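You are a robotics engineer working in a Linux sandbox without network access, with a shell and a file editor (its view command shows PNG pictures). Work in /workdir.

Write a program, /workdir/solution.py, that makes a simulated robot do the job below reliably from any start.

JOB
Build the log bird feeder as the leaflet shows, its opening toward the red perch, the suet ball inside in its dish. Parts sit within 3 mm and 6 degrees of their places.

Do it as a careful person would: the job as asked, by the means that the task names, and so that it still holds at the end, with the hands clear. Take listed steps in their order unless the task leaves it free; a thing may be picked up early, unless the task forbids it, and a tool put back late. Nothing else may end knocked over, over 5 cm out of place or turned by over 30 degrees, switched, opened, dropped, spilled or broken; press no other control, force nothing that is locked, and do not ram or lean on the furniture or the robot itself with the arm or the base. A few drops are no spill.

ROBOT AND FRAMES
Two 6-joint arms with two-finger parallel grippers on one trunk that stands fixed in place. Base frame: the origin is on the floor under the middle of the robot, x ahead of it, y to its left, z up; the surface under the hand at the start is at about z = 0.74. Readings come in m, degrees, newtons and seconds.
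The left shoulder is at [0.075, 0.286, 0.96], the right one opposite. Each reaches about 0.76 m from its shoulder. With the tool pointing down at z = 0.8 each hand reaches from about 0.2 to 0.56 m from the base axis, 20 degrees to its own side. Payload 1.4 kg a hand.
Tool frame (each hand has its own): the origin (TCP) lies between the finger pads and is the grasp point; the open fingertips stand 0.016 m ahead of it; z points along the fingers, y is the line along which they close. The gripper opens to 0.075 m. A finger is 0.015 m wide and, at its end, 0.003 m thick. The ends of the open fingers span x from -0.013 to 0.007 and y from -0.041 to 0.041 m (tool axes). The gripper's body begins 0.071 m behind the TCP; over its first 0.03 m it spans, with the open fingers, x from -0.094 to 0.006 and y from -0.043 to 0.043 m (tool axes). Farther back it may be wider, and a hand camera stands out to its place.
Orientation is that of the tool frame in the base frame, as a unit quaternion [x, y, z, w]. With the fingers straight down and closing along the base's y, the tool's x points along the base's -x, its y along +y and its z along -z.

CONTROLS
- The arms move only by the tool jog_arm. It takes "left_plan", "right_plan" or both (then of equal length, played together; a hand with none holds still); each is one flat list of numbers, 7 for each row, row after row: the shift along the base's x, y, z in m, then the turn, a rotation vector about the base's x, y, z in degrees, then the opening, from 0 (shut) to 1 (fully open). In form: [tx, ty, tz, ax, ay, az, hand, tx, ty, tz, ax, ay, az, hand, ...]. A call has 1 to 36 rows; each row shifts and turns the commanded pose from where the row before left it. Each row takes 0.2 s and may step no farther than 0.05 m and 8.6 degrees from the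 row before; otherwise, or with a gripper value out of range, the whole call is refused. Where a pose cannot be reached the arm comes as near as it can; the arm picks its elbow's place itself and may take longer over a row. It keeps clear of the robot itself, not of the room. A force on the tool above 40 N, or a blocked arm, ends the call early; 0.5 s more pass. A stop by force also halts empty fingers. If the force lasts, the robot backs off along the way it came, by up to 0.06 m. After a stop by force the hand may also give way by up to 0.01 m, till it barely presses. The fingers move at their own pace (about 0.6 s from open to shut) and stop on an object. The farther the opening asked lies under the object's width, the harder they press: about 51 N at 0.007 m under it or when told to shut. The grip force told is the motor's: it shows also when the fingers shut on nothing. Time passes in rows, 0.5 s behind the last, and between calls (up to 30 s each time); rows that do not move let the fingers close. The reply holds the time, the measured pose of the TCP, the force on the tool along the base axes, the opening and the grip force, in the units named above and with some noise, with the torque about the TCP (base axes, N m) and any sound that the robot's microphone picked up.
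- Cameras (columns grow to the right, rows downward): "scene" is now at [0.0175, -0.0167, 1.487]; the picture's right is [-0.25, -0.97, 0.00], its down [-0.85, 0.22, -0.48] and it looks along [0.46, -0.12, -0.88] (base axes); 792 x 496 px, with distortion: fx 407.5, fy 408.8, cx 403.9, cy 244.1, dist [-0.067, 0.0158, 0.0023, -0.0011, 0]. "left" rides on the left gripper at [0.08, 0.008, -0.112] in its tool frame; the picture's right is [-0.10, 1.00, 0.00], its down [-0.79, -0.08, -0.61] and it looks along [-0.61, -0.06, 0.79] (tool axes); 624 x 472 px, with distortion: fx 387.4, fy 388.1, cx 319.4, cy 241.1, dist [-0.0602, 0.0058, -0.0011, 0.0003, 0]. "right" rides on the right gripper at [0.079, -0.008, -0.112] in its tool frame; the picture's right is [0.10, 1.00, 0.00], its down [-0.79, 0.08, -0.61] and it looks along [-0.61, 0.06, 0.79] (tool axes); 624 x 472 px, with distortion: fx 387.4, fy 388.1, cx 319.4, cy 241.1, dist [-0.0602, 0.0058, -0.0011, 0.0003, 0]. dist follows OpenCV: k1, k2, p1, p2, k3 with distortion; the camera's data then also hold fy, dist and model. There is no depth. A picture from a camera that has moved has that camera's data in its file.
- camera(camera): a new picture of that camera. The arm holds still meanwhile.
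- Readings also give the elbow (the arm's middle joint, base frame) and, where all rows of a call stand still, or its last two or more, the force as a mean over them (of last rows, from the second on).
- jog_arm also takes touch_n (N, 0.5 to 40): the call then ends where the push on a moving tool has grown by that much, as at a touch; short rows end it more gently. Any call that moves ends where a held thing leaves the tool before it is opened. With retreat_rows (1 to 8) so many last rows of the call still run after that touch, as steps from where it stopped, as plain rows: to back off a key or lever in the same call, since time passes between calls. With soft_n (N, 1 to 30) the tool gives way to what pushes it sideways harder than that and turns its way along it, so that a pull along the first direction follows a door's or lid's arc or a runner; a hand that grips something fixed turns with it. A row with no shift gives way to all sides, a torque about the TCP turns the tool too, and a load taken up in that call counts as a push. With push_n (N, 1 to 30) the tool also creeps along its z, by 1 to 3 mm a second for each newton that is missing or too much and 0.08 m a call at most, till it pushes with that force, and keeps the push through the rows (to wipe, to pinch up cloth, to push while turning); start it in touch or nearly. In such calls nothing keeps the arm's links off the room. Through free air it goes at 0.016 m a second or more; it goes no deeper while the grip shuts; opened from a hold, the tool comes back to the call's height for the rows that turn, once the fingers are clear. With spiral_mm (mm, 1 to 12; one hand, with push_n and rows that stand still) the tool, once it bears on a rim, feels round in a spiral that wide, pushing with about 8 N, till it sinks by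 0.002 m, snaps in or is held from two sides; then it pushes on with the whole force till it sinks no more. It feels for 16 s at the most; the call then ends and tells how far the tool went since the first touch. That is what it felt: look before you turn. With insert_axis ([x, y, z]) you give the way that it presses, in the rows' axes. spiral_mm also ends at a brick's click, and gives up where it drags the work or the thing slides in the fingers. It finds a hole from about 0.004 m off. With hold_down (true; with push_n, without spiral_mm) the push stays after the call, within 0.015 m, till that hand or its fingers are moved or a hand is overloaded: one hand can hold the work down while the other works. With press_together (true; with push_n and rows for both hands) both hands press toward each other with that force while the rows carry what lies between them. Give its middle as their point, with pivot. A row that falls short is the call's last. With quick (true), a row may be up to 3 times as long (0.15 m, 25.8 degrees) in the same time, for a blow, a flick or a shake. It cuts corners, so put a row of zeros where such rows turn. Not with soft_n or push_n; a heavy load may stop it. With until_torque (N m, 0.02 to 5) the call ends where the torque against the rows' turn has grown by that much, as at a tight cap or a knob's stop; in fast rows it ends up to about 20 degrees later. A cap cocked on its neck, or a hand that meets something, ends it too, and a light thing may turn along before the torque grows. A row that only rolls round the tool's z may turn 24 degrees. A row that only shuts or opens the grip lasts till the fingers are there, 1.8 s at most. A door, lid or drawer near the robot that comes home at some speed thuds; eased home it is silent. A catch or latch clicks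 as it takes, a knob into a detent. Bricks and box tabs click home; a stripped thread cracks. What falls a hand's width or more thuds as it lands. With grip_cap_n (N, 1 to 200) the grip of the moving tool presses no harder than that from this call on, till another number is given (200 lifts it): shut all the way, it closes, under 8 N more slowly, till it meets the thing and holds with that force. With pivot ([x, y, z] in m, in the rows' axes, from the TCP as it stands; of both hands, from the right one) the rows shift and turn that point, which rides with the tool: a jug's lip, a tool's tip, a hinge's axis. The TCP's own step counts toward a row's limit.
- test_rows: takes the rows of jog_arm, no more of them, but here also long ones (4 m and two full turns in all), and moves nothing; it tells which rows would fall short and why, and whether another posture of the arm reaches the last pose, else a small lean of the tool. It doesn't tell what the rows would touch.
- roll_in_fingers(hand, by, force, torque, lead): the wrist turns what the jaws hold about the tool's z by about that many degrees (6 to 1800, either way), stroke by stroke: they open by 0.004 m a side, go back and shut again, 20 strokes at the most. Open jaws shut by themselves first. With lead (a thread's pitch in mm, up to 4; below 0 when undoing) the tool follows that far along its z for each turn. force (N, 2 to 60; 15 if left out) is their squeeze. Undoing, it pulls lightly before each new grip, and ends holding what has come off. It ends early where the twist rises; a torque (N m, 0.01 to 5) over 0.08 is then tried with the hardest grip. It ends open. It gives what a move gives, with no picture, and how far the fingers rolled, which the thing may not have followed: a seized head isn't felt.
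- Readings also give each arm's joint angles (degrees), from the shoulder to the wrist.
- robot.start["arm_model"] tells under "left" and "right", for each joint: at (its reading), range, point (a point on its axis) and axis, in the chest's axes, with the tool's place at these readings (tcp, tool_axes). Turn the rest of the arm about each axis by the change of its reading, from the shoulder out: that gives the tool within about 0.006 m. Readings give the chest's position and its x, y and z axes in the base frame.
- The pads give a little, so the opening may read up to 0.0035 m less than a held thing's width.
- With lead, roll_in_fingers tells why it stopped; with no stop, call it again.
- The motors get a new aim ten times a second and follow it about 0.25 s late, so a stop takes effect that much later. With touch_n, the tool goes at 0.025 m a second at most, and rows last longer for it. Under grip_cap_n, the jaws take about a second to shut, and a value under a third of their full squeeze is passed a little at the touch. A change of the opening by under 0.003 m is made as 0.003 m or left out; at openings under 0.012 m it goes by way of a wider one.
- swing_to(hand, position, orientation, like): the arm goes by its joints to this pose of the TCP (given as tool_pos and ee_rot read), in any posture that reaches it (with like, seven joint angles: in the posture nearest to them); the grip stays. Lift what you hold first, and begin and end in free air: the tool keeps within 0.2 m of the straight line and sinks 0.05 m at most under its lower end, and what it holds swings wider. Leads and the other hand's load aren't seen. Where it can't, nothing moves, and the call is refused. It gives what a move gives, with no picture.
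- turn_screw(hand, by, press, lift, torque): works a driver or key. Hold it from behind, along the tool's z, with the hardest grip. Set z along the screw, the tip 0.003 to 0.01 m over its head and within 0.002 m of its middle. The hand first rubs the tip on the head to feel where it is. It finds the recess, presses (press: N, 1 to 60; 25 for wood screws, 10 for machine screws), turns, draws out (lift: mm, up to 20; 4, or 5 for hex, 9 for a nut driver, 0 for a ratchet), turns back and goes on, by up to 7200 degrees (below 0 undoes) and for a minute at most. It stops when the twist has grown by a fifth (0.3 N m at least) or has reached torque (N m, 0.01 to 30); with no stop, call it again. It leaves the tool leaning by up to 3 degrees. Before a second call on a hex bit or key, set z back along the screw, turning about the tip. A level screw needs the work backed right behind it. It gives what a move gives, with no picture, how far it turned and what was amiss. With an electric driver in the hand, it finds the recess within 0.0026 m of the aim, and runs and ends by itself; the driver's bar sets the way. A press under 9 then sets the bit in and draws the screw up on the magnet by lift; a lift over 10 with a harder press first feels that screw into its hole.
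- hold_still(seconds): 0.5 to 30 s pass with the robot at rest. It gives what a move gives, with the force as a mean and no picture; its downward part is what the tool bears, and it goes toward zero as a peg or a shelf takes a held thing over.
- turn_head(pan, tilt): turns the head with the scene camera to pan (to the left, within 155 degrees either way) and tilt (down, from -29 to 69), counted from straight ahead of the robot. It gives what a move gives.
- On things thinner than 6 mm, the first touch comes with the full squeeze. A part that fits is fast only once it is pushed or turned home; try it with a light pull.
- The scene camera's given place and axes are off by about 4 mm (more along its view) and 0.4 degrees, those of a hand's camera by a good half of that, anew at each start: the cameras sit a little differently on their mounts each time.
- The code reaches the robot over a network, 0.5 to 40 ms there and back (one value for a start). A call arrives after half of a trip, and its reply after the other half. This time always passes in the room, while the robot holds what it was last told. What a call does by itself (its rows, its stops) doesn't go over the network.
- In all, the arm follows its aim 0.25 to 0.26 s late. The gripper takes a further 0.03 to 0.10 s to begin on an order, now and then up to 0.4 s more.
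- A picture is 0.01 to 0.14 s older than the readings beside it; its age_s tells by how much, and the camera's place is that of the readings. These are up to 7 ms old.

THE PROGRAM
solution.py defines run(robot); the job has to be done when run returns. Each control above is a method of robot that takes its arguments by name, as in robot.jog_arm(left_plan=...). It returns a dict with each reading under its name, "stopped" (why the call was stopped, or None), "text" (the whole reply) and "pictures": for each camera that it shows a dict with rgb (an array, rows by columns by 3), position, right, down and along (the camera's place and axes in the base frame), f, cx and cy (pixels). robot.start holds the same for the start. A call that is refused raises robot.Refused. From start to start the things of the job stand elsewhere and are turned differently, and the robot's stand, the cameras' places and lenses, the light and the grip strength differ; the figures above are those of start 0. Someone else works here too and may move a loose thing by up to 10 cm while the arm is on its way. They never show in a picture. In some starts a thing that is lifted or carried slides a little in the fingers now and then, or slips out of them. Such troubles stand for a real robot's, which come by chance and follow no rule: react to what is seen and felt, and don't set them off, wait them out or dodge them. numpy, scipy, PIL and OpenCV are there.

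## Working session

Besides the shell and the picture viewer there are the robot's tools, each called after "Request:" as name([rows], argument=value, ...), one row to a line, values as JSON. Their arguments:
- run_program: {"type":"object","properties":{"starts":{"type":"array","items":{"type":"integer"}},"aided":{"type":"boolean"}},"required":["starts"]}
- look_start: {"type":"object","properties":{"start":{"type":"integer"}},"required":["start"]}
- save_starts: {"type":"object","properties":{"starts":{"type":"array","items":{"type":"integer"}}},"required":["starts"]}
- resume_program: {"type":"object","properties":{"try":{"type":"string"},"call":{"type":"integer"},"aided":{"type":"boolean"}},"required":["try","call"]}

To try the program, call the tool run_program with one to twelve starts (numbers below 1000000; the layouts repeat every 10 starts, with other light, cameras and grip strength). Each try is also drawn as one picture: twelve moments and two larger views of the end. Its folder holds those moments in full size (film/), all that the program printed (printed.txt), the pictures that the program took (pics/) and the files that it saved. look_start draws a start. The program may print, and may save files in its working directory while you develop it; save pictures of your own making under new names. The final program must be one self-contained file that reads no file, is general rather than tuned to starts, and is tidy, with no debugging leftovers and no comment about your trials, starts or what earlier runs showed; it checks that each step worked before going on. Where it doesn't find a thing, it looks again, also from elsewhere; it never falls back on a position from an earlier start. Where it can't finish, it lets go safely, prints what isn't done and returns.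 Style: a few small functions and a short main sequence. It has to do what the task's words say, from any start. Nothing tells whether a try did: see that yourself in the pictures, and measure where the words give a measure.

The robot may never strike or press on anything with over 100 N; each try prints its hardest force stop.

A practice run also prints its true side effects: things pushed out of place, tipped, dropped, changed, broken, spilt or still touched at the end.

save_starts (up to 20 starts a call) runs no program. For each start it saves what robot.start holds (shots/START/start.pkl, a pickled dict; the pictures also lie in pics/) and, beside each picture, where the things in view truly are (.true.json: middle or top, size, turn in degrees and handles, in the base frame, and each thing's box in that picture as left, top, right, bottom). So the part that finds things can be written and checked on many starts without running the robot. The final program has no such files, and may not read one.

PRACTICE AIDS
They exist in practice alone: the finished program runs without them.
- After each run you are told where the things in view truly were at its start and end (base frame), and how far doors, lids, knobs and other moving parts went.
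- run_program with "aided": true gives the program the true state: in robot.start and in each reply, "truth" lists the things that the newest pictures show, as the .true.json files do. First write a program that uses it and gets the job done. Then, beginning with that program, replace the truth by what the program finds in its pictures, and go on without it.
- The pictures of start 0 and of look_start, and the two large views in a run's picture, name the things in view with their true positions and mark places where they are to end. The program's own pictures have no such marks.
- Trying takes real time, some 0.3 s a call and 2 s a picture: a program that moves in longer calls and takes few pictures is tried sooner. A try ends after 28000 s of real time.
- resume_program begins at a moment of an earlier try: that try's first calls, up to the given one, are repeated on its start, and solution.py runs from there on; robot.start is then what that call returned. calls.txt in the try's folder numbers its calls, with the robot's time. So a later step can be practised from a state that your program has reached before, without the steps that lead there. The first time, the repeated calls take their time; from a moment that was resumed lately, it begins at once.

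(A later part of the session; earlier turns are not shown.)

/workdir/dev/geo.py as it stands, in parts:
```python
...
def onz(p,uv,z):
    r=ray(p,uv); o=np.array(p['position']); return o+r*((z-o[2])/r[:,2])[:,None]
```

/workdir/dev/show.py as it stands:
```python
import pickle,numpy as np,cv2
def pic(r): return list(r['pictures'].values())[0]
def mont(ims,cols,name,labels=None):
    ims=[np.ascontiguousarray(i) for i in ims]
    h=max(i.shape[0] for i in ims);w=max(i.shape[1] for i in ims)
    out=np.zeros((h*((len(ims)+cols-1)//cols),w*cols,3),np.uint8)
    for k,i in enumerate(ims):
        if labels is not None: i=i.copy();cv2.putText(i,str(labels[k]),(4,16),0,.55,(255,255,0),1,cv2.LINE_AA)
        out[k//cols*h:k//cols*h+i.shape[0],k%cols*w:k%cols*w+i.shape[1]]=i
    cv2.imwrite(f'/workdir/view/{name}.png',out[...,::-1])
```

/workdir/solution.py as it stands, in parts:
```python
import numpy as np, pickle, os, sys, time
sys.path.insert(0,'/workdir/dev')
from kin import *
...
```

View /workdir/view/a.png

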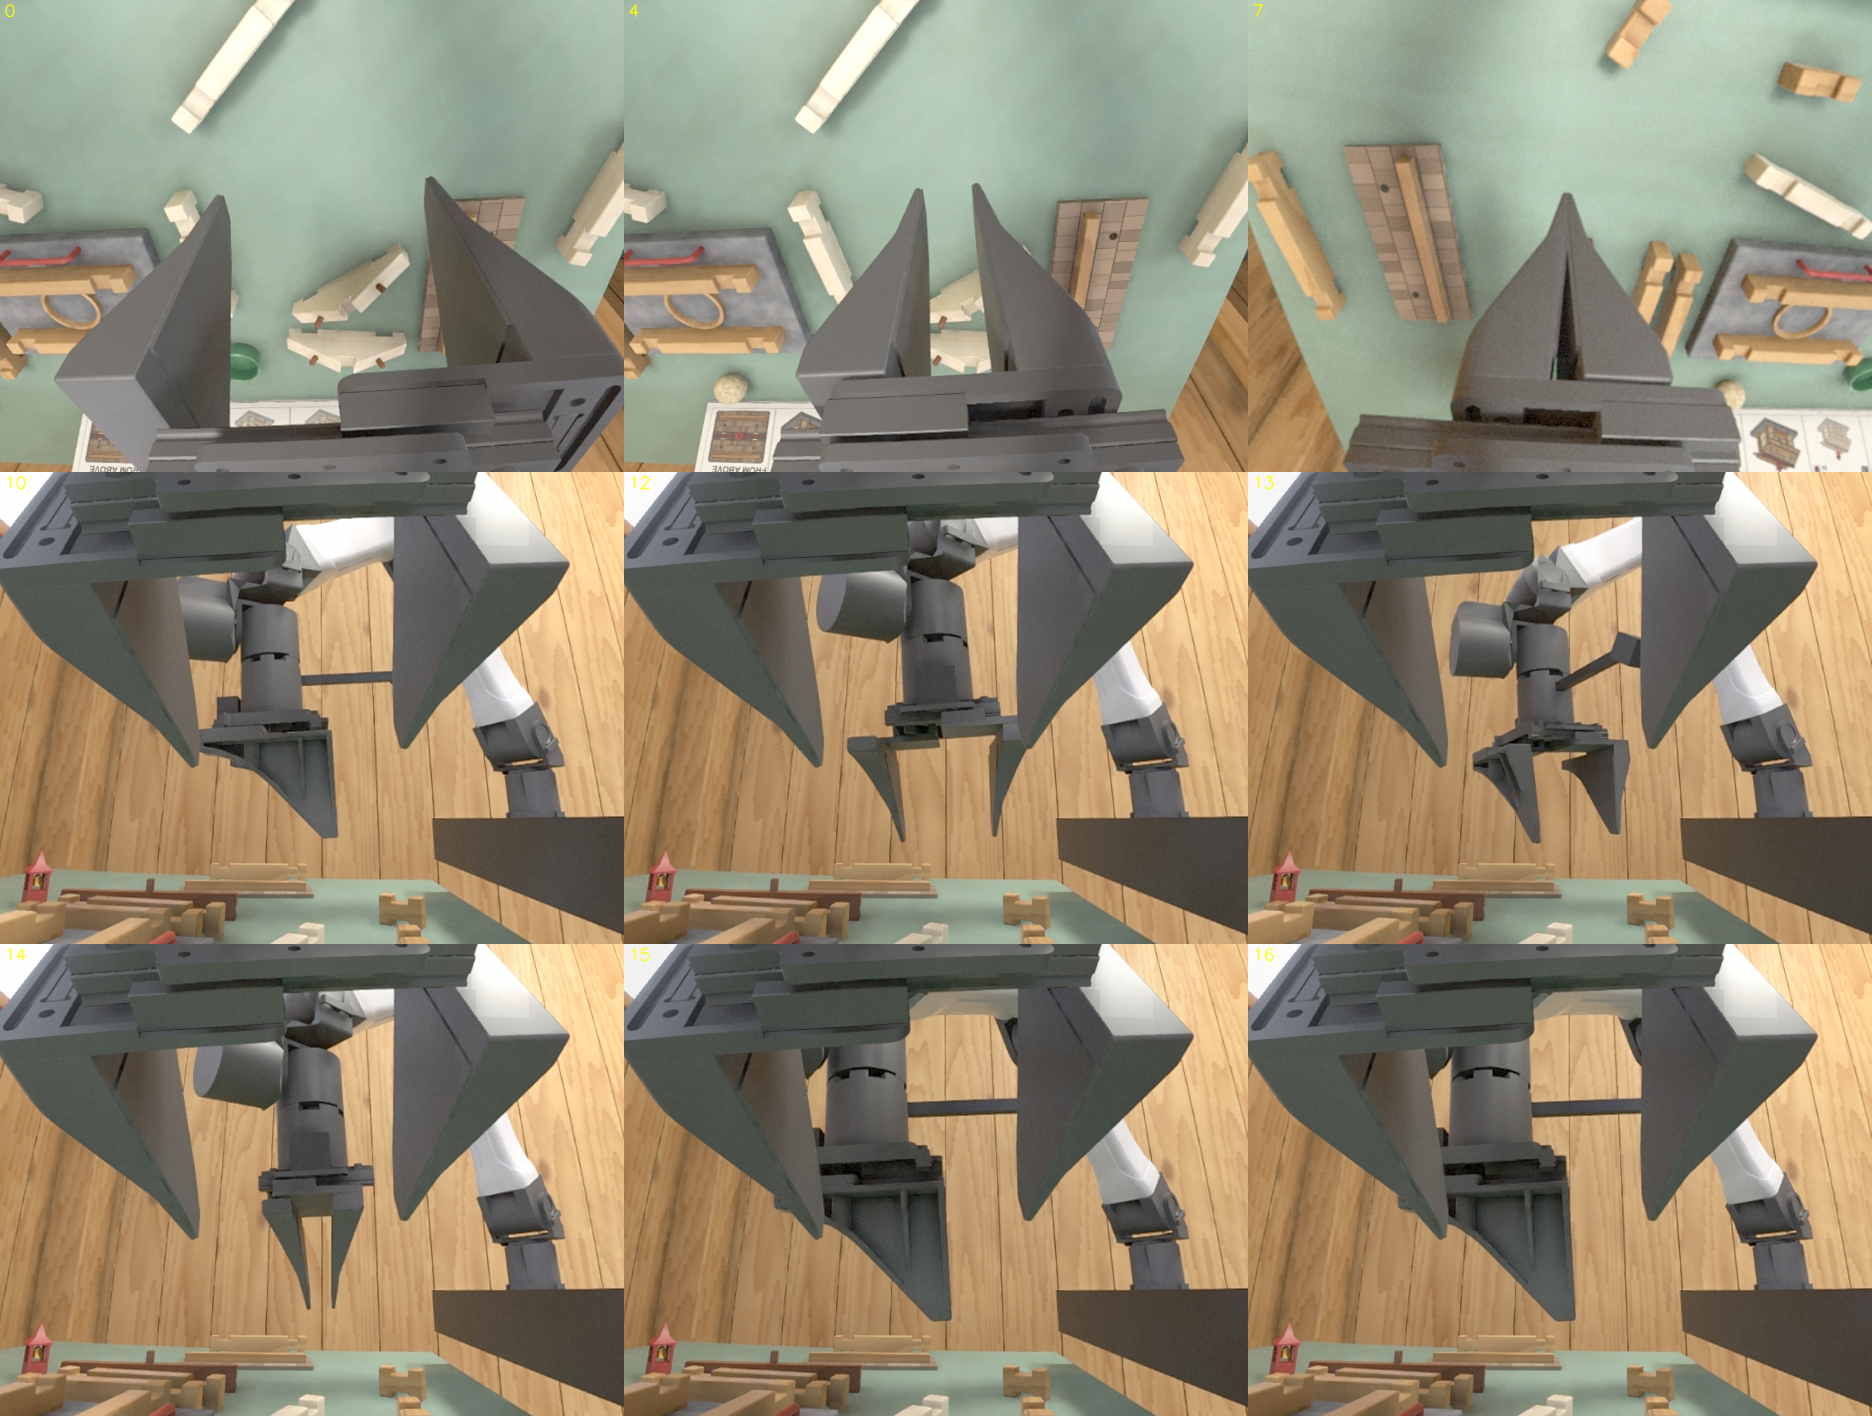

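```bash
cd /workdir; cat > src/a_geometry.py <<'E'
import itertools
import math

import cv2
import numpy as np
from scipy.linalg import block_diag
from scipy.spatial import ConvexHull
from scipy.spatial.transform import Rotation

MM = 0.001
DEG = math.pi / 180
TABLE_Z = 0.74
SIDE = {"left": 1, "right": -1}


# ---------------------------------------------------------------- poses (4 x 4, m and degrees)

def pose(position=(0, 0, 0), axes=np.eye(3)):
    T = np.eye(4)
    T[:3, :3], T[:3, 3] = axes, position
    return T


def shift(x=0.0, y=0.0, z=0.0):
    return pose((x, y, z))


def turn(axis, degrees):
    i, j = {"x": (1, 2), "y": (2, 0), "z": (0, 1)}[axis]
    T = np.eye(4)
    T[i, i] = T[j, j] = math.cos(degrees * DEG)
    T[j, i] = math.sin(degrees * DEG)
    T[i, j] = -T[j, i]
    return T


def inverse(T):
    return pose(-T[:3, 3] @ T[:3, :3], T[:3, :3].T)


def apply(T, points):
    return np.asarray(points) @ T[:3, :3].T + T[:3, 3]


def nudge(step):
    """The pose that a shift and a rotation vector (radians) stand for."""
    return pose(step[:3], cv2.Rodrigues(np.array(step[3:], float))[0])


def offset(A, B):
    """The step, in A's axes, that leads from pose A to pose B."""
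    D = inverse(A) @ B
    return np.r_[D[:3, 3], Rotation.from_matrix(D[:3, :3]).as_rotvec()]


def on_table(x, y, yaw):
    return shift(x, y, TABLE_Z) @ turn("z", yaw)


def yaw_of(T):
    return math.atan2(T[1, 0], T[0, 0]) / DEG


def spread(mm, degrees):
    """Covariance of a step from its standard deviations."""
    return np.diag(np.r_[np.ones(3) * mm * MM, np.ones(3) * degrees * DEG] ** 2)


def length(v):
    return np.sqrt((np.asarray(v) ** 2).sum(-1))


def unit(v):
    return v / (length(v)[..., None] + 1e-12)


DOWN = turn("y", 180)
E
cat > src/b_shapes.py <<'E'
# ---------------------------------------------------------------- shapes

CLOTH, PALE, OAK, DARK, SHINGLE, RED, GREEN, SLATE, METAL, OTHER = range(10)


class Shape:
    """A union of convex pieces (material, corners in mm, edge radius in mm), with points along its edges."""

    def __init__(self, pieces):
        hulls = [ConvexHull(np.array(corners, float) * MM) for _, corners, _ in pieces]
        planes = [np.unique(h.equations.round(6), axis=0) for h in hulls]
        self.planes = np.vstack(planes)
        self.first_plane = np.cumsum([0] + [len(p) for p in planes[:-1]])
        self.materials = np.array([p[0] for p in pieces])
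        corners = np.vstack([h.points for h in hulls])
        self.low, self.high = corners.min(0), corners.max(0)
        self.middle = (self.low + self.high) / 2
        rows = np.vstack([self.edge_rows(h, p[0], p[2] * MM) for h, p in zip(hulls, pieces)])
        self.points, self.along, self.face_a, self.face_b = (rows[:, i:i + 3] for i in (0, 3, 6, 9))
        self.spacing, self.radius, self.material = rows[:, 12], rows[:, 13], rows[:, 14].astype(int)

    def edge_rows(self, hull, material, radius):
        rows = []
        for face, neighbours in enumerate(hull.neighbors):
            for k, other in enumerate(neighbours):
                a, b = hull.equations[[face, other], :3]
                if other < face or a @ b > 0.9999:
                    continue
                p, q = hull.points[np.delete(hull.simplices[face], k)]
                size = length(q - p)
                count = max(1, round(size / (2.5 * MM if size < 0.035 else 4 * MM)))
                rows += [np.r_[p + (q - p) * (i + 0.5) / count, (q - p) / size, a, b, size / count, radius, material]
                         for i in range(count)]
        rows = np.array(rows)
        beside = unit(rows[:, 6:9] - rows[:, 9:12]) * 0.2 * MM
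        same = self.materials == material
        buried = [self.gaps(rows[:, :3] + s * beside)[:, same].min(1) < 0 for s in (1, -1)]
        return rows[~buried[0] & ~buried[1]]

    def gaps(self, points):
        """How far each point lies outside each piece."""
        return np.maximum.reduceat(points @ self.planes[:, :3].T + self.planes[:, 3], self.first_plane, axis=1)

    def cast(self, origin, rays):
        """Distance and material of the first hit of each ray."""
        distance, material = np.full(len(rays), np.inf), np.zeros(len(rays), int)
        a, b = (self.low - origin) / (rays + 1e-12), (self.high - origin) / (rays + 1e-12)
        near = np.flatnonzero(np.minimum(a, b).max(1) < np.maximum(a, b).min(1))
        if len(near):
            slope = (rays[near] @ self.planes[:, :3].T).astype(np.float32) + 1e-12
            reach = -(self.planes[:, :3] @ origin + self.planes[:, 3]).astype(np.float32) / slope
            enter = np.maximum.reduceat(np.where(slope < 0, reach, 0), self.first_plane, axis=1)
            leave = np.minimum.reduceat(np.where(slope > 0, reach, np.inf), self.first_plane, axis=1)
            enter[enter >= leave] = np.inf
            distance[near], material[near] = enter.min(1), self.materials[enter.argmin(1)]
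        return distance, material


def box(xs, ys, zs):
    return list(itertools.product(xs, ys, zs))


def both(size, middle=0):
    return middle - size / 2, middle + size / 2


def circle(radius, z, x=0, y=0, sides=16):
    return [(x + radius * math.cos(a), y + radius * math.sin(a), z) for a in np.arange(sides) * math.tau / sides]


def tube(material, inner, outer, zs, sides=24):
    rings = np.array([circle(r, z, sides=sides) for r in (inner, outer) for z in zs])
    return [(material, np.vstack([rings[:, i - 1], rings[:, i]]), 0.5) for i in range(sides)]


def moved(pieces, T):
    return [(material, apply(T, corners), radius) for material, corners, radius in pieces]
E
cat > src/d_vision.py <<'E'
# ---------------------------------------------------------------- fitting shapes to pictures

class Body:
    """A frame that may hang on a parent frame and may have a shape."""

    def __init__(self, local, shape=None, parent=None):
        self.local, self.shape, self.parent = local, shape, parent

    @property
    def world(self):
        return self.parent.world @ self.local if self.parent else self.local

    def chain(self):
        return [self] + (self.parent.chain() if self.parent else [])

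    def attach(self, parent):
        self.local, self.parent = inverse(parent.world) @ self.world if parent else self.world, parent


class View:
    """A picture with its lens, the frame of its camera and the likely material of each pixel."""

    def __init__(self, picture, camera):
        self.camera = camera
        self.focal = np.array([picture["f"], picture.get("fy", picture["f"])])
        self.centre = np.array([picture["cx"], picture["cy"]])
        self.dist = np.array(picture.get("dist", np.zeros(5)), float)
        self.rgb = cv2.GaussianBlur(np.asarray(picture["rgb"], np.float32), (0, 0), 0.6)
        self.size = np.array(self.rgb.shape[1::-1])
        self.chances = material_chances(self.rgb)

    def pixels(self, seen):
        """Pixels of points that are given in the camera's axes."""
        depth = np.maximum(seen[..., 2], 0.01)
        x, y = np.clip(seen[..., 0] / depth, -1.8, 1.8), np.clip(seen[..., 1] / depth, -1.8, 1.8)
        k1, k2, p1, p2, k3 = self.dist
        r2 = x * x + y * y
        gain = 1 + r2 * (k1 + r2 * (k2 + r2 * k3))
        return np.stack([x * gain + 2 * p1 * x * y + p2 * (r2 + 2 * x * x),
                         y * gain + 2 * p2 * x * y + p1 * (r2 + 2 * y * y)], -1) * self.focal + self.centre

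    def project(self, points):
        return self.pixels(apply(inverse(self.camera.world), points))

    def rays(self, pixels):
        flat = cv2.undistortPoints(((pixels - self.centre) / self.focal)[:, None], np.eye(3), self.dist)[:, 0]
        return unit(np.c_[flat, np.ones(len(flat))]) @ self.camera.world[:3, :3].T

    def holds(self, pixels, margin=3):
        return ((pixels > margin) & (pixels < self.size - 1 - margin)).all(-1)

    def chance(self, pixels, material):
        u, v = (np.clip(pixels[..., i] + 0.5, 0, self.size[i] - 1).astype(int) for i in (0, 1))
        return self.chances[v, u, material]

    def cast(self, rays, bodies):
        """Distance, material and index of the body (-1: the table) that each ray meets first."""
        eye = self.camera.world[:3, 3]
        distance = (TABLE_Z - eye[2]) / np.minimum(rays[:, 2], -1e-3)
        material, owner = np.full(len(rays), CLOTH), np.full(len(rays), -1)
        for i, body in enumerate(bodies):
            T = body.world
            d, m = body.shape.cast((eye - T[:3, 3]) @ T[:3, :3], rays @ T[:3, :3])
            hit = d < distance
            distance[hit], material[hit], owner[hit] = d[hit], m[hit], i
        return distance, material, owner


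class Outline:
    """The edge points of some bodies that a view should show, with the material on either side."""

    def __init__(self, view, bodies, screens=()):
        self.view, self.bodies = view, bodies
        eye = view.camera.world[:3, 3]
        rows = np.vstack([self.facing(view, body, i) for i, body in enumerate(bodies)])
        self.keep(rows)
        points, along = self.placed()
        rays, far = unit(points - eye), length(points - eye)
        out = unit(np.cross(along, rays)) / view.focal[0]
        probes = np.vstack([rays - 0.3 * out, rays - 2 * out, rays + 2 * out])
        distance, material, _ = (a.reshape(3, -1) for a in view.cast(probes, [*bodies, *screens]))
        clear = (distance > far - 2 * MM - 6 * far / view.focal[0]).all(0) & (material[1] == self.inner)
        clear &= self.rim | (material[2] == self.inner)
        self.keep(rows[clear])
        self.outer = material[2][clear]

    @staticmethod
    def facing(view, body, index):
        s, T = body.shape, body.world
        rays = unit(s.points - apply(inverse(T), view.camera.world[:3, 3]))
        front_a, front_b = (rays * s.face_a).sum(1) < 0, (rays * s.face_b).sum(1) < 0
        bend, rim = (s.face_a * s.face_b).sum(1), front_a != front_b
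        corner, out = s.face_a + s.face_b, unit(np.cross(s.along, rays))
        sign = np.where((out * corner).sum(1) < 0, -1, 1)[:, None]
        rounded = np.where(rim[:, None], out * sign, unit(corner)) - corner / (1 + bend[:, None])
        use = (rim | (front_a & (bend < 0.7))) & view.holds(view.project(apply(T, s.points)))
        return np.c_[s.points + s.radius[:, None] * rounded, s.along * sign, s.spacing, s.material, rim,
                     np.full(len(rim), index)][use]

    def keep(self, rows):
        self.points, self.along, self.spacing = rows[:, :3], rows[:, 3:6], rows[:, 6]
        self.inner, self.rim, self.owner = rows[:, 7].astype(int), rows[:, 8] > 0, rows[:, 9].astype(int)

    def placed(self):
        T = np.array([b.world for b in self.bodies])[self.owner]
        return (np.einsum("nij,nj->ni", T[:, :3, :3], self.points) + T[:, :3, 3],
                np.einsum("nij,nj->ni", T[:, :3, :3], self.along))

    def search(self, reach):
        """Looks across each edge point, up to reach pixels, for the picture's edge."""
        view, (points, along) = self.view, self.placed()
        at = view.project(points)
        run = view.project(points + along * self.spacing[:, None]) - at
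        tangent = unit(run)
        self.normal = np.c_[tangent[:, 1], -tangent[:, 0]]
        steps = np.arange(-reach - 3, reach + 4)
        line = at[:, None] + steps[:, None] * self.normal[:, None]
        if not len(at):
            self.found, self.weight, self.extent = at, np.zeros(0), np.zeros(0)
            return
        colour = sum(cv2.remap(view.rgb, (line + k * tangent[:, None]).astype(np.float32), None, cv2.INTER_LINEAR,
                               borderMode=cv2.BORDER_REPLICATE) for k in (-1, 0, 1)) / 3
        slope = length(colour[:, 2:] - colour[:, :-2])
        before, here, after = slope[:, 1:-3], slope[:, 2:-2], slope[:, 3:-1]
        own = view.chance(line, self.inner[:, None])
        inside, outside = np.maximum(own[:, :-6], own[:, 1:-5]), np.minimum(own[:, 6:], own[:, 5:-1])
        border = (self.inner != self.outer)[:, None]
        fitting = (0.1 + inside) * (0.1 + np.where(border, 1 - outside, outside)) / 1.21
        quality = here ** 2 / (here ** 2 + 14 ** 2) * fitting * (here >= before) * (here > after)
        rows = np.arange(len(at))
        best = (quality * here ** 0.5 * np.exp(-(steps[3:-3] / (reach + 1)) ** 2)).argmax(1)
        a, b, c = before[rows, best], here[rows, best], after[rows, best]
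        fine = np.clip((c - a) / (2 * (2 * b - a - c) + 1e-6), -0.5, 0.5)
        self.found = at + (best - reach + fine)[:, None] * self.normal
        self.extent = np.minimum(length(run) / 6, 1) * np.where(border[:, 0], 1, np.where(self.rim, 0.4, 0.2))
        self.weight = quality[rows, best] * self.extent

    def misses(self):
        return ((self.found - self.view.project(self.placed()[0])) * self.normal).sum(1)

    def jacobian(self, free):
        """How each edge point moves across its edge, in pixels, with the steps of the free bodies."""
        view, points = self.view, self.placed()[0]
        at = view.project(points)
        pull = np.stack([((view.project(points + e) - at) * self.normal).sum(1) for e in np.eye(3) * 1e-5], 1) / 1e-5
        blocks = []
        for body in free:
            T = body.world
            sign = np.array([int(body in b.chain()) for b in self.bodies])[self.owner] - (body in view.camera.chain())
            local = pull @ T[:3, :3] * sign[:, None]
            blocks += [local, np.cross((points - T[:3, 3]) @ T[:3, :3], local)]
        return np.hstack(blocks)

    def support(self, bodies):
        """The share of these bodies' edges that the picture bears out, and how much edge there is."""
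        mine = np.isin(self.owner, [i for i, b in enumerate(self.bodies) if b in bodies])
        amount = self.extent[mine].sum()
        return (self.weight * (np.abs(self.misses()) < 1.3))[mine].sum() / (amount + 1e-6), amount


def fit(views, bodies, priors, reaches=(6, 3, 2), screens=()):
    """Moves the frames in priors {body: (local pose, covariance)} until the bodies' edges match the views."""
    free = list(priors)
    stiffness = block_diag(*[np.linalg.inv(priors[b][1]) for b in free])
    for reach in reaches:
        outlines = [Outline(view, bodies, screens) for view in views]
        for scale in (reach / 2, reach / 3):
            for outline in outlines:
                outline.search(reach)
            J = np.vstack([o.jacobian(free) for o in outlines])
            miss = np.concatenate([o.misses() for o in outlines])
            trust = np.concatenate([o.weight for o in outlines]) / 0.7 ** 2
            strain = np.concatenate([offset(priors[b][0], b.local) for b in free])
            step = np.zeros(len(strain))
            for _ in range(5):
                weighted = J.T * (trust / (1 + ((miss - J @ step) / scale) ** 2))
                information = weighted @ J + stiffness
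                step = np.linalg.solve(information, weighted @ miss - stiffness @ strain)
            for body, part in zip(free, step.reshape(-1, 6)):
                body.local = body.local @ nudge(part)
    doubt = np.linalg.inv(information)
    return outlines, {b: doubt[6 * i:6 * i + 6, 6 * i:6 * i + 6] for i, b in enumerate(free)}
E
cat > dev/calib_shapes.py <<'E'
import sys,pickle,time; sys.path.insert(0,'/workdir/dev')
for f in ('a_geometry','b_shapes','d_vision'): exec(open(f'/workdir/src/{f}.py').read())
from show import *
np.set_printoptions(precision=2,suppress=True,linewidth=170)
def material_chances(rgb):
    l=np.log(rgb+6); a=l[...,0]-l[...,1]
    warm=1/(1+np.exp(-(a+.02)/.03))
    c=np.repeat(warm[...,None],10,2); c[...,[CLOTH,GREEN,SLATE,METAL,OTHER]]=.6
    c[...,OAK]=1/(1+np.exp(-(a-.22)/.05)); c[...,DARK]=.3+.7/(1+np.exp(-(a-.3)/.05))
    return c
P=dict(r=1.,nw=21.,nd=8.,cx=45.,lx=65.,H=32.,W=18.,
 g_end=17.,g_top=49.,g_slot=17.,g_floor=38.,peg_x=37.,peg_r=3.5,peg_l=11.,
 rh=32.,rw=14.,rn=5.,rnw=21.,rp=8.,rtop=44.,
 rt=5.,bw=14.,bl=190.,by=-12.,btop=20.,hy=15.,hr=5.,hx=65.,RW=85.,RL=210.,
 tb=24.,th=22.,te=44.,tr=28.,
 dr=27.,di=24.,dh=20.,
 BL=220.,BW=170.,BH=20.,sill=24.,ri=29.,ro=33.,rgh=6.,py=70.,ph=22.,pl=40.,pr=3.)
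def log(mat,L,notches,W,H,top,bottom,nw,r):
    xs=[-L/2]+[x for n in notches for x in both(nw,n)]+[L/2]
    out=[(mat,box(xs[i:i+2],both(W),(0,H)),r) for i in range(0,len(xs),2)]
    return out+[(mat,box(both(nw,n),both(W),(bottom,H-top)),r) for n in notches]
def make(kind,P):
    p=type('p',(),P)
    if kind=='cross': return log(PALE,140,(-p.cx,p.cx),p.W,p.H,p.nd,p.nd,p.nw,p.r)
    if kind=='long': return log(OAK,180,(-p.lx,p.lx),p.W,p.H,p.nd,p.nd,p.nw,p.r)
    if kind=='stub': return log(OAK,50,(0,),p.W,p.H,p.nd,p.nd,p.nw,p.r)
    if kind=='ridge': return log(DARK,210,(-65,65),p.rw,p.rh,0,p.rn,p.rnw,p.r)+[(DARK,box(both(p.rp),both(p.rp),(p.rh,p.rtop)),1)]
    if kind=='gable':
        k=(p.g_top-p.g_end)/(70-8.5); top=lambda x:p.g_end+k*(70-x)
        xs=[p.g_slot/2,*both(p.nw,45),70]
        half=[(PALE,[(x,y,z) for x in xs[i:i+2] for y in both(p.W) for z in ((p.nd if i==1 else 0),top(x))],p.r) for i in range(3)]
        half+=moved([(DARK,circle(p.peg_r,0,sides=12)+circle(p.peg_r,p.peg_l-1.5,sides=12)+circle(p.peg_r-1.2,p.peg_l,sides=12),0)],shift(p.peg_x,0,top(p.peg_x))@turn('y',math.atan(k)/DEG))
        return half+moved(half,turn('z',180))+[(PALE,box(both(p.g_slot),both(p.W),(0,p.g_floor)),p.r)]
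    if kind=='roof':
        return [(SHINGLE,box(both(p.RL),both(p.RW),(0,p.rt)),.3),(OAK,box(both(p.bl),both(p.bw,p.by),(p.rt,p.btop)),p.r)]+[(METAL,circle(p.hr,p.rt-1,x,p.hy)+circle(p.hr,p.rt+.05,x,p.hy),0) for x in (-p.hx,p.hx)]
    if kind=='turret':
        return [(RED,box(both(p.tb),both(p.tb),(0,p.th)),0),(RED,box(both(p.tr),both(p.tr),(p.te,p.te+1))+box(both(12),both(12),(p.te+7,)),0),(RED,box(both(12),both(12),(p.te+7,))+[(0,0,66)],0)]+[(RED,box(both(4,x),both(4,y),(p.th,p.te)),0) for x in both(p.tb-4) for y in both(p.tb-4)]
    if kind=='dish': return tube(GREEN,p.di,p.dr,(0,p.dh))+[(GREEN,circle(p.di+1,0)+circle(p.di+1,3),0)]
    if kind=='base':
        s=log(OAK,180,(-65,65),p.W,p.sill,p.nd,0,p.nw,p.r)
        bar=moved([(RED,circle(p.pr,-p.pl+6,sides=10)+circle(p.pr,p.pl-6,sides=10),0)],shift(0,-p.py,p.BH+p.ph)@turn('y',90))
        legs=[(RED,circle(p.pr,p.BH,x,-p.py,10)+circle(p.pr,p.BH+p.ph-4,x,-p.py,10),0) for x in (-p.pl,p.pl)]
        return [(SLATE,box(both(p.BL),both(p.BW),(0,p.BH)),1)]+moved(s,shift(0,45,p.BH))+moved(s,shift(0,-45,p.BH))+tube(OAK,p.ri,p.ro,(p.BH,p.BH+p.rgh))+bar+legs
KIND={'pale cross log':'cross','long log':'long','corner stub':'stub','pale gable':'gable','dark ridge beam':'ridge','shingle roof panel':'roof','red bell turret':'turret','green feed dish':'dish'}
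def draw(o,s=2,raw=None):
    v=o.view; im=cv2.resize((255*(v.rgb/255)**.7).astype(np.uint8),None,fx=s,fy=s,interpolation=cv2.INTER_CUBIC)
    at=v.project(o.placed()[0])
    for p,r in zip(at,o.rim): cv2.circle(im,tuple(np.round(((p+.5)*s-.5)*8).astype(int)),8,(0,255,255) if r else (0,0,255),-1,cv2.LINE_AA,3)
    return im
import json
S={k:Shape(make(k,P)) for k in list(KIND.values())+['base']}
B=[]
for t in json.load(open('/workdir/shots/2/pics/000_scene.true.json'))['things']:
    b=Body(on_table(*t['centre'][:2],t['yaw']),S[KIND[t['name']]]); b.kind=KIND[t['name']]; B.append(b)
b=Body(on_table(.505,-.007,-90),S['base']); b.kind='base'; B.append(b)
L=pickle.load(open('/workdir/runs/006_start2/log.pkl','rb'))
def view_of(p): return View(p,Body(pose(p['position'],Rotation.from_matrix(np.stack([p['right'],p['down'],p['along']],1)).as_matrix())))
if __name__=='__main__':
    v=view_of(pic(L[0])); c0=v.camera.local
    t=time.time()
    o,_=fit([v],B,{v.camera:(c0,spread(4,.4)),B[-1]:(B[-1].local,spread([10,10,.1],[.1,.1,3]))},(6,4,2,2)); print(time.time()-t)
    print(offset(c0,v.camera.local)*[1e3,1e3,1e3,57,57,57],B[-1].local[:3,3]*1e3,yaw_of(B[-1].local))
    cv2.imwrite('/workdir/view/a.png',draw(o[0],3)[480:1150,400:1950,::-1])
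E
python3 dev/calib_shapes.py
```

```text
0.24815797805786133
[ 0.05  2.46 -3.93  0.05 -0.25 -0.31] [506.35  -0.25 740.  ] -89.98523127323841
```

View /workdir/view/a.png

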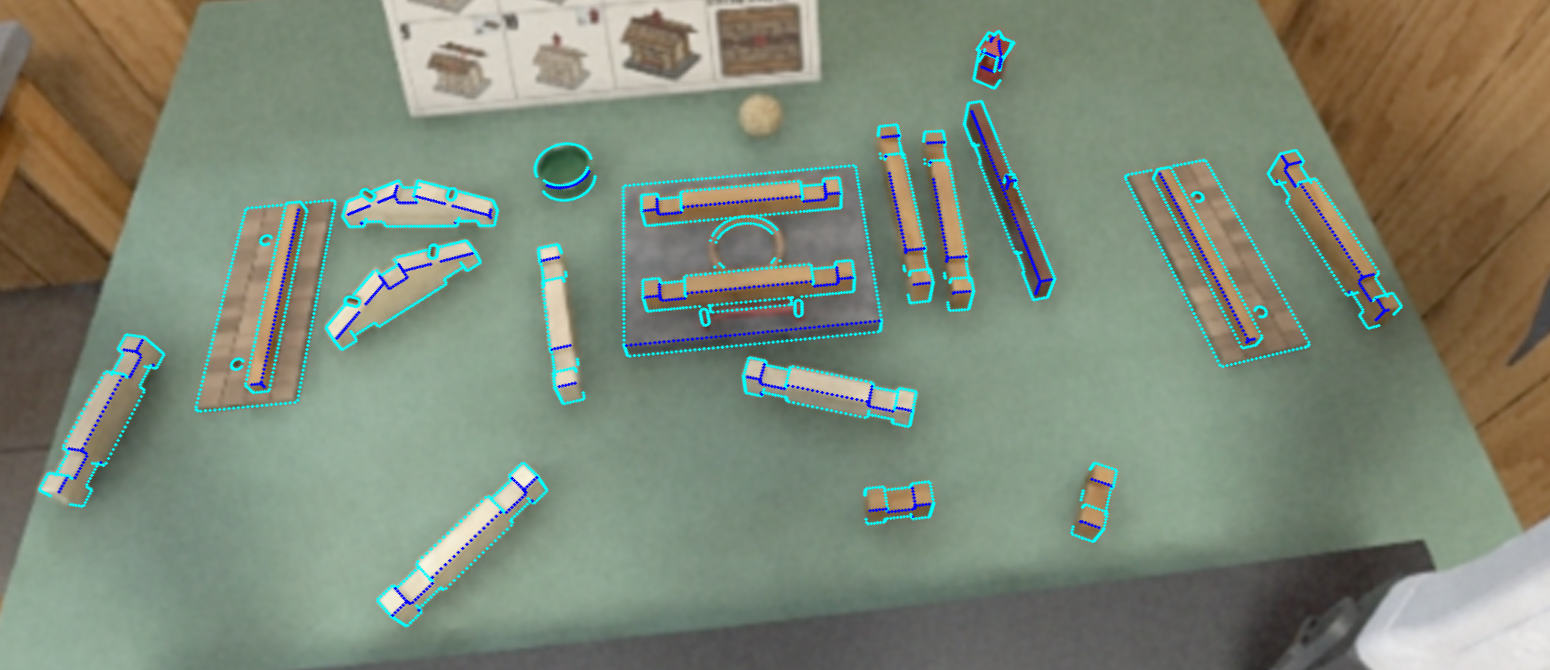

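```bash
cd /workdir; cat > dev/col1.py <<'E'
exec(open('/workdir/dev/calib_shapes.py').read().split("if __name__")[0])
names='CLOTH PALE OAK DARK SHINGLE RED GREEN SLATE METAL OTHER'.split()
for s in range(20):
    d=pickle.load(open(f'/workdir/shots/{s}/start.pkl','rb'))
    B=[Body(on_table(*t['centre'][:2],t['yaw']),S[KIND[t['name']]]) for t in json.load(open(f'/workdir/shots/{s}/pics/000_scene.true.json'))['things']]
    v=view_of(d['pictures']['scene']); c0=v.camera.local
    o,_=fit([v],B,{v.camera:(c0,spread(4,.4))},(8,6,4,2,2))
    g=np.mgrid[0:792:1,0:400:1].reshape(2,-1).T.astype(float)
    _,m,ow=v.cast(v.rays(g),B); m=m.reshape(792,400).T
    out=[]
    near=(cv2.dilate((m>0).astype(np.uint8),np.ones((25,25)))>0)&(m==0)
    ref=np.median(v.rgb[:400][near],0)
    for k in range(1,7):
        px=v.rgb[:400][cv2.erode((m==k).astype(np.uint8),np.ones((3,3)))>0]
        l=np.median(np.log((px+6)/(ref+6)),0); out+=[f'{l.mean():5.2f} {l[0]-l[1]:5.2f} {l[1]-l[2]:5.2f}']
    print(s,ref.round(),'|'.join(out),(offset(c0,v.camera.local)*[1e3,1e3,1e3,57,57,57]).round(1))
L=pickle.load(open('/workdir/runs/007_start2/log.pkl','rb'))
r=L[0];v=view_of(pic(r)); T=pose(r['left_tool_pos'],Rotation.from_quat(r['left_ee_rot']).as_matrix()); v.camera.local=inverse(T)@v.camera.local
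e=v.camera.local[:3,3]
for uv,y in (((220,196),-37.5),((230,215),-37.5),((230,300),-38.5),((230,420),-39.5),((135,377),-40),((430,178),37.5),((425,195),37.5),((447,365),39),((535,360),40)):
    ray=v.rays(np.array([uv],float))[0]; print(uv,(e+ray*(y*MM-e[1])/ray[1])*1e3)
for uv in ((215,197),(185,245),(130,310),(56,378),(130,470),(435,178),(470,228),(575,300),(620,350),(340,380),(340,425),(155,430),(550,405)):
    ray=v.rays(np.array([uv],float))[0]; print(uv,(e+ray*(6*MM-e[0])/ray[0])*1e3)
ims=[np.mean([pickle.load(open(f'/workdir/shots/{s}/start.pkl','rb'))['pictures'][h]['rgb'] for s in range(20)],0) for h in ('left','right')]
mont([(255*(i/255)**.6).astype(np.uint8) for i in ims],2,'a')
E
python3 dev/col1.py
```

```text
0 [79. 89. 69.]  0.27  0.23  0.06|-0.03  0.48  0.34|-0.78  0.65  0.32|-0.07  0.37  0.07|-0.51  1.14  0.05|-0.61 -0.37  0.21 [ 1.4  0.3  1.2 -0.4  0.1 -0.1]
1 [ 99. 107.  84.]  0.40  0.23  0.05|-0.16  0.48  0.30|-1.04  0.63  0.27|-0.14  0.37 -0.02|-0.61  1.16  0.01|-0.52 -0.34  0.20 [ 0.9 -2.5  2.7 -0.2  0.4 -0.2]
2 [ 91. 109.  89.]  0.43  0.26  0.03|-0.12  0.49  0.32|-0.61  0.56  0.10|-0.05  0.37  0.06|-0.60  1.09  0.06|-0.63 -0.36  0.24 [ 0.   2.  -4.   0.  -0.3 -0.3]
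3 [ 98. 114.  96.]  0.51  0.23 -0.00|-0.08  0.46  0.27|-0.81  0.66  0.25|-0.09  0.27 -0.05|-0.55  1.28  0.02|-0.62 -0.37  0.22 [ 0.6 -0.8  2.3  0.2  0.5 -0. ]
4 [ 95. 113.  89.]  0.52  0.25  0.01|-0.29  0.50  0.32|-0.90  0.67  0.30|-0.39  0.26 -0.03|-0.54  1.08  0.04|-0.32 -0.35  0.17 [ 1.6  4.4 -6.1 -0.2  0.1  0.2]
5 [100. 114.  90.]  0.58  0.26  0.01|-0.18  0.50  0.31|-1.08  0.70  0.34|-0.09  0.37  0.06|-0.77  1.04  0.10|-0.42 -0.32  0.17 [ 1.9 -0.9 -1.6 -0.4 -0.1 -0.5]
6 [ 94. 111.  94.]  0.65  0.23  0.01|-0.22  0.50  0.28|-1.29  0.70  0.31|-0.14  0.37  0.06|-0.57  1.14 -0.04|-0.52 -0.37  0.19 [ 2.6  0.3 -4.7 -0.1  0.1  0. ]
7 [84. 93. 73.]  0.57  0.24  0.02|-0.02  0.49  0.31|-0.80  0.63  0.23|-0.36  0.30 -0.05|-0.38  1.01  0.01|-0.55 -0.36  0.21 [-2.2  0.2 -8.8  0.2  0.2  0.4]
8 [80. 96. 79.]  0.37  0.23  0.06| 0.07  0.47  0.30|-0.78  0.63  0.24| 0.04  0.34 -0.01|-0.50  1.18  0.04|-0.51 -0.32  0.17 [ 3.3 -1.   1.4  0.2  0.  -0.2]
9 [113. 129.  96.]  0.65  0.18 -0.04|-0.14  0.46  0.28|-0.42  0.52  0.06|-0.23  0.33  0.05|-0.44  1.11  0.04|-0.52 -0.34  0.20 [ 5.5 -0.9  3.4 -0.4 -0.3  0.3]
10 [ 90. 102.  78.]  0.35  0.26  0.08|-0.07  0.47  0.33|-0.82  0.62  0.24|-0.03  0.36  0.05|-0.59  1.10 -0.02|-0.62 -0.39  0.22 [-0.1  0.1  5.5 -0.1  0.5  0.2]
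11 [ 92. 102.  80.]  0.52  0.24  0.04|-0.17  0.50  0.24|-1.11  0.63  0.27|-0.28  0.25 -0.08|-0.48  1.13 -0.02|-0.39 -0.36  0.20 [-0.8 -0.3  0.2 -0.5  0.2  0.2]
12 [86. 93. 72.]  0.31  0.25  0.08|-0.20  0.46  0.17|-0.60  0.57  0.17|-0.17  0.37  0.05|-0.53  1.16  0.01|-0.61 -0.38  0.25 [ 2.4  1.8  2.6  0.  -0.2  0.2]
13 [ 85. 103.  84.]  0.45  0.26  0.04|-0.18  0.44  0.19|-0.70  0.60  0.21|-0.35  0.16 -0.19|-0.74  1.21 -0.01|-0.94 -0.30  0.23 [ 3.1  1.5  7.8 -0.1  0.3 -0.2]
14 [ 91. 115.  97.]  0.59  0.22  0.01|-0.14  0.42  0.25|-0.77  0.64  0.28|-0.16  0.32  0.03|-0.44  1.14  0.02|-0.34 -0.36  0.18 [ 1.9  0.4  2.9  0.1 -0.1 -0.1]
15 [ 94. 108.  85.]  0.57  0.26  0.02|-0.09  0.48  0.32|-0.99  0.66  0.33|-0.01  0.38  0.07|-0.84  0.99  0.07|-0.44 -0.34  0.19 [ 1.1 -3.3  0.3 -0.  -0.1  0. ]
16 [88. 98. 78.]  0.64  0.23  0.01|-0.11  0.47  0.31|-1.03  0.66  0.27|-0.13  0.36 -0.02|-0.59  0.94  0.10|-0.61 -0.37  0.23 [-2.6  1.7 -6.9 -0.4 -0.   0.1]
17 [75. 89. 70.]  0.38  0.27  0.06| 0.03  0.44  0.22|-0.75  0.58  0.19|-0.15  0.22 -0.02|-0.30  1.01  0.04|-0.64 -0.32  0.25 [-1.3 -1.2 -2.3 -0.  -0.2 -0.2]
18 [102. 112.  88.]  0.56  0.21  0.01|-0.02  0.48  0.31|-0.71  0.57  0.17|-0.25  0.32  0.04|-0.56  1.08  0.10|-0.50 -0.35  0.24 [ 3.3 -2.4 -0.3  0.  -0.2 -0. ]
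19 [79. 89. 68.]  0.62  0.25 -0.00|-0.18  0.47  0.30|-0.56  0.54  0.17|-0.20  0.37  0.02|-0.38  1.11 -0.01|-0.49 -0.35  0.22 [1.4 1.4 0.7 0.1 0.2 0. ]Traceback (most recent call last):
  File "/workdir/dev/col1.py", line 18, in <module>
    r=L[0];v=view_of(pic(r)); T=pose(r['left_tool_pos'],Rotation.from_quat(r['left_ee_rot']).as_matrix()); v.camera.local=inverse(T)@v.camera.local
                                     ~^^^^^^^^^^^^^^^^^
KeyError: 'left_tool_pos'
```

View /workdir/view/a.png

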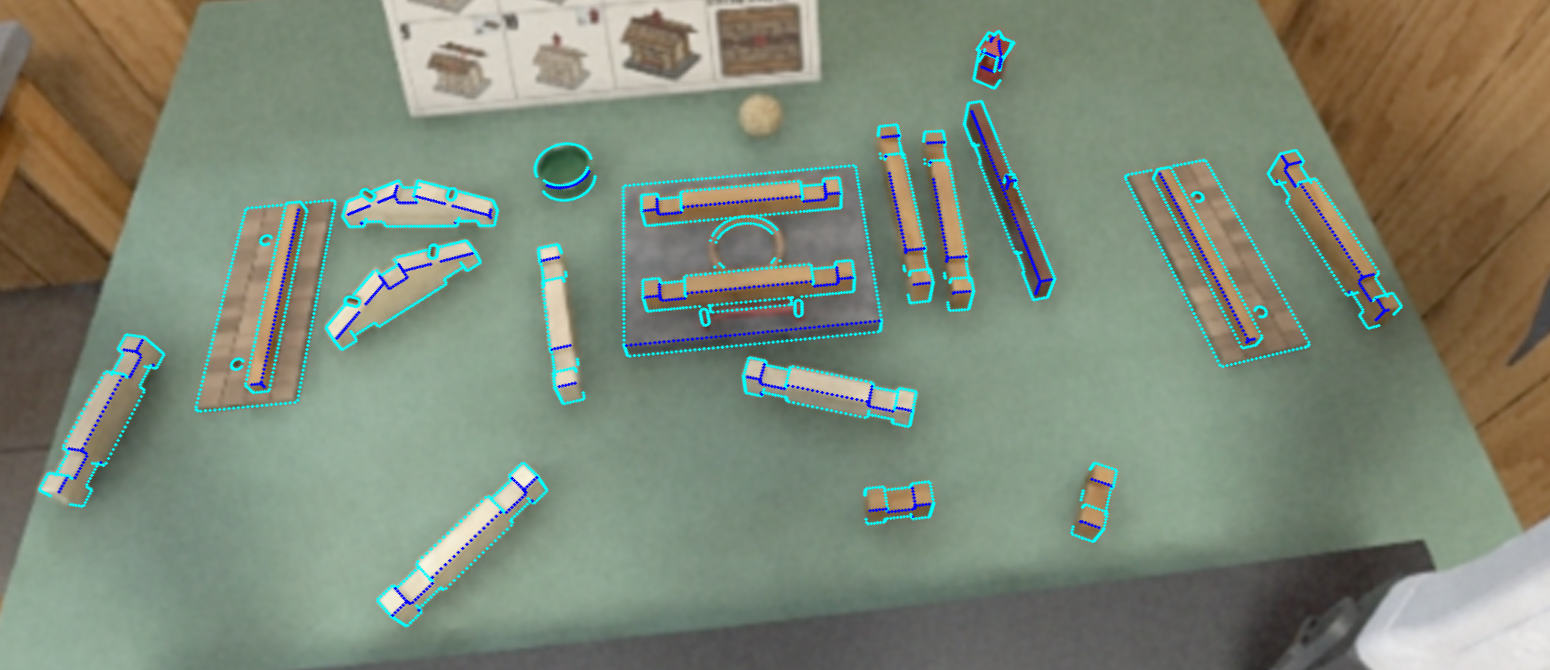

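```bash
cd /workdir; cat > dev/col1.py <<'E'
exec(open('/workdir/dev/calib_shapes.py').read().split("if __name__")[0])
M={}
for h in SIDE:
    rows=[]
    for s in range(20):
        d=pickle.load(open(f'/workdir/shots/{s}/start.pkl','rb')); m=d['arm_model'][h]
        C=pose(d['chest position'],np.array(d['chest axes']).T)
        T=C@pose(m['tcp'],Rotation.from_matrix(np.array(m['tool_axes']).T).as_matrix())
        p=d['pictures'][h]; c=pose(p['position'],Rotation.from_matrix(np.stack([p['right'],p['down'],p['along']],1)).as_matrix())
        rows.append(offset(T,c)*[1e3,1e3,1e3,1/DEG,1/DEG,1/DEG])
    print(h,np.mean(rows,0).round(3).tolist(),np.std(rows,0)); M[h]=nudge(np.mean(rows,0)/[1e3,1e3,1e3,1/DEG,1/DEG,1/DEG])
L=pickle.load(open('/workdir/runs/007_start2/log.pkl','rb'))
r=L[0];print(r.keys(),r['text']);v=view_of(pic(r)); v.camera.local=M['left']
e=v.camera.local[:3,3]
for uv,y in (((220,196),-37.5),((230,215),-37.5),((230,300),-38.5),((230,420),-39.5),((135,377),-40),((430,178),37.5),((425,195),37.5),((447,365),39),((535,360),40)):
    ray=v.rays(np.array([uv],float))[0]; print(uv,(e+ray*(y*MM-e[1])/ray[1])*1e3)
for uv in ((215,197),(185,245),(130,310),(56,378),(130,470),(435,178),(470,228),(575,300),(620,350),(340,380),(340,425),(155,430),(550,405)):
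    ray=v.rays(np.array([uv],float))[0]; print(uv,(e+ray*(6*MM-e[0])/ray[0])*1e3)
ims=[np.mean([pickle.load(open(f'/workdir/shots/{s}/start.pkl','rb'))['pictures'][h]['rgb'] for s in range(20)],0) for h in ('left','right')]
mont([(255*(i/255)**.6).astype(np.uint8) for i in ims],2,'a')
E
python3 dev/col1.py
```

```text
left [79.448, 7.847, -111.88, -28.44, -31.352, 91.766] [0.13 0.12 0.14 0.07 0.07 0.07]
right [80.539, -8.784, -111.351, -30.566, -27.718, 81.093] [0.09 0.14 0.14 0.07 0.07 0.07]
dict_keys(['stopped', 'text', 'taken', 'truth', 'pictures', 'name']) taken
(220, 196) [  6.8  -37.5   15.43]
(230, 215) [ -5.47 -37.5   20.6 ]
(230, 300) [-28.92 -38.5   -4.9 ]
(230, 420) [-57.85 -39.5  -39.51]
(135, 377) [  8.84 -40.   -64.06]
(430, 178) [16.34 37.5  -1.28]
(425, 195) [ 7.15 37.5   3.38]
(447, 365) [-33.32  39.   -37.31]
(535, 360) [ 18.85  40.   -72.14]
(215, 197) [  6.  -39.9  16.4]
(185, 245) [  6.   -43.58 -13.04]
(130, 310) [  6.   -51.56 -40.81]
(56, 378) [  6.   -62.2  -61.71]
(130, 470) [  6.   -35.31 -82.6 ]
(435, 178) [ 6.   44.16 16.54]
(470, 228) [  6.    47.3  -15.82]
(575, 300) [  6.    63.37 -47.95]
(620, 350) [  6.    65.66 -63.03]
(340, 380) [  6.     5.06 -65.3 ]
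(340, 425) [  6.     4.67 -75.16]
(155, 430) [  6.   -32.85 -74.83]
(550, 405) [  6.    45.48 -73.95]
```

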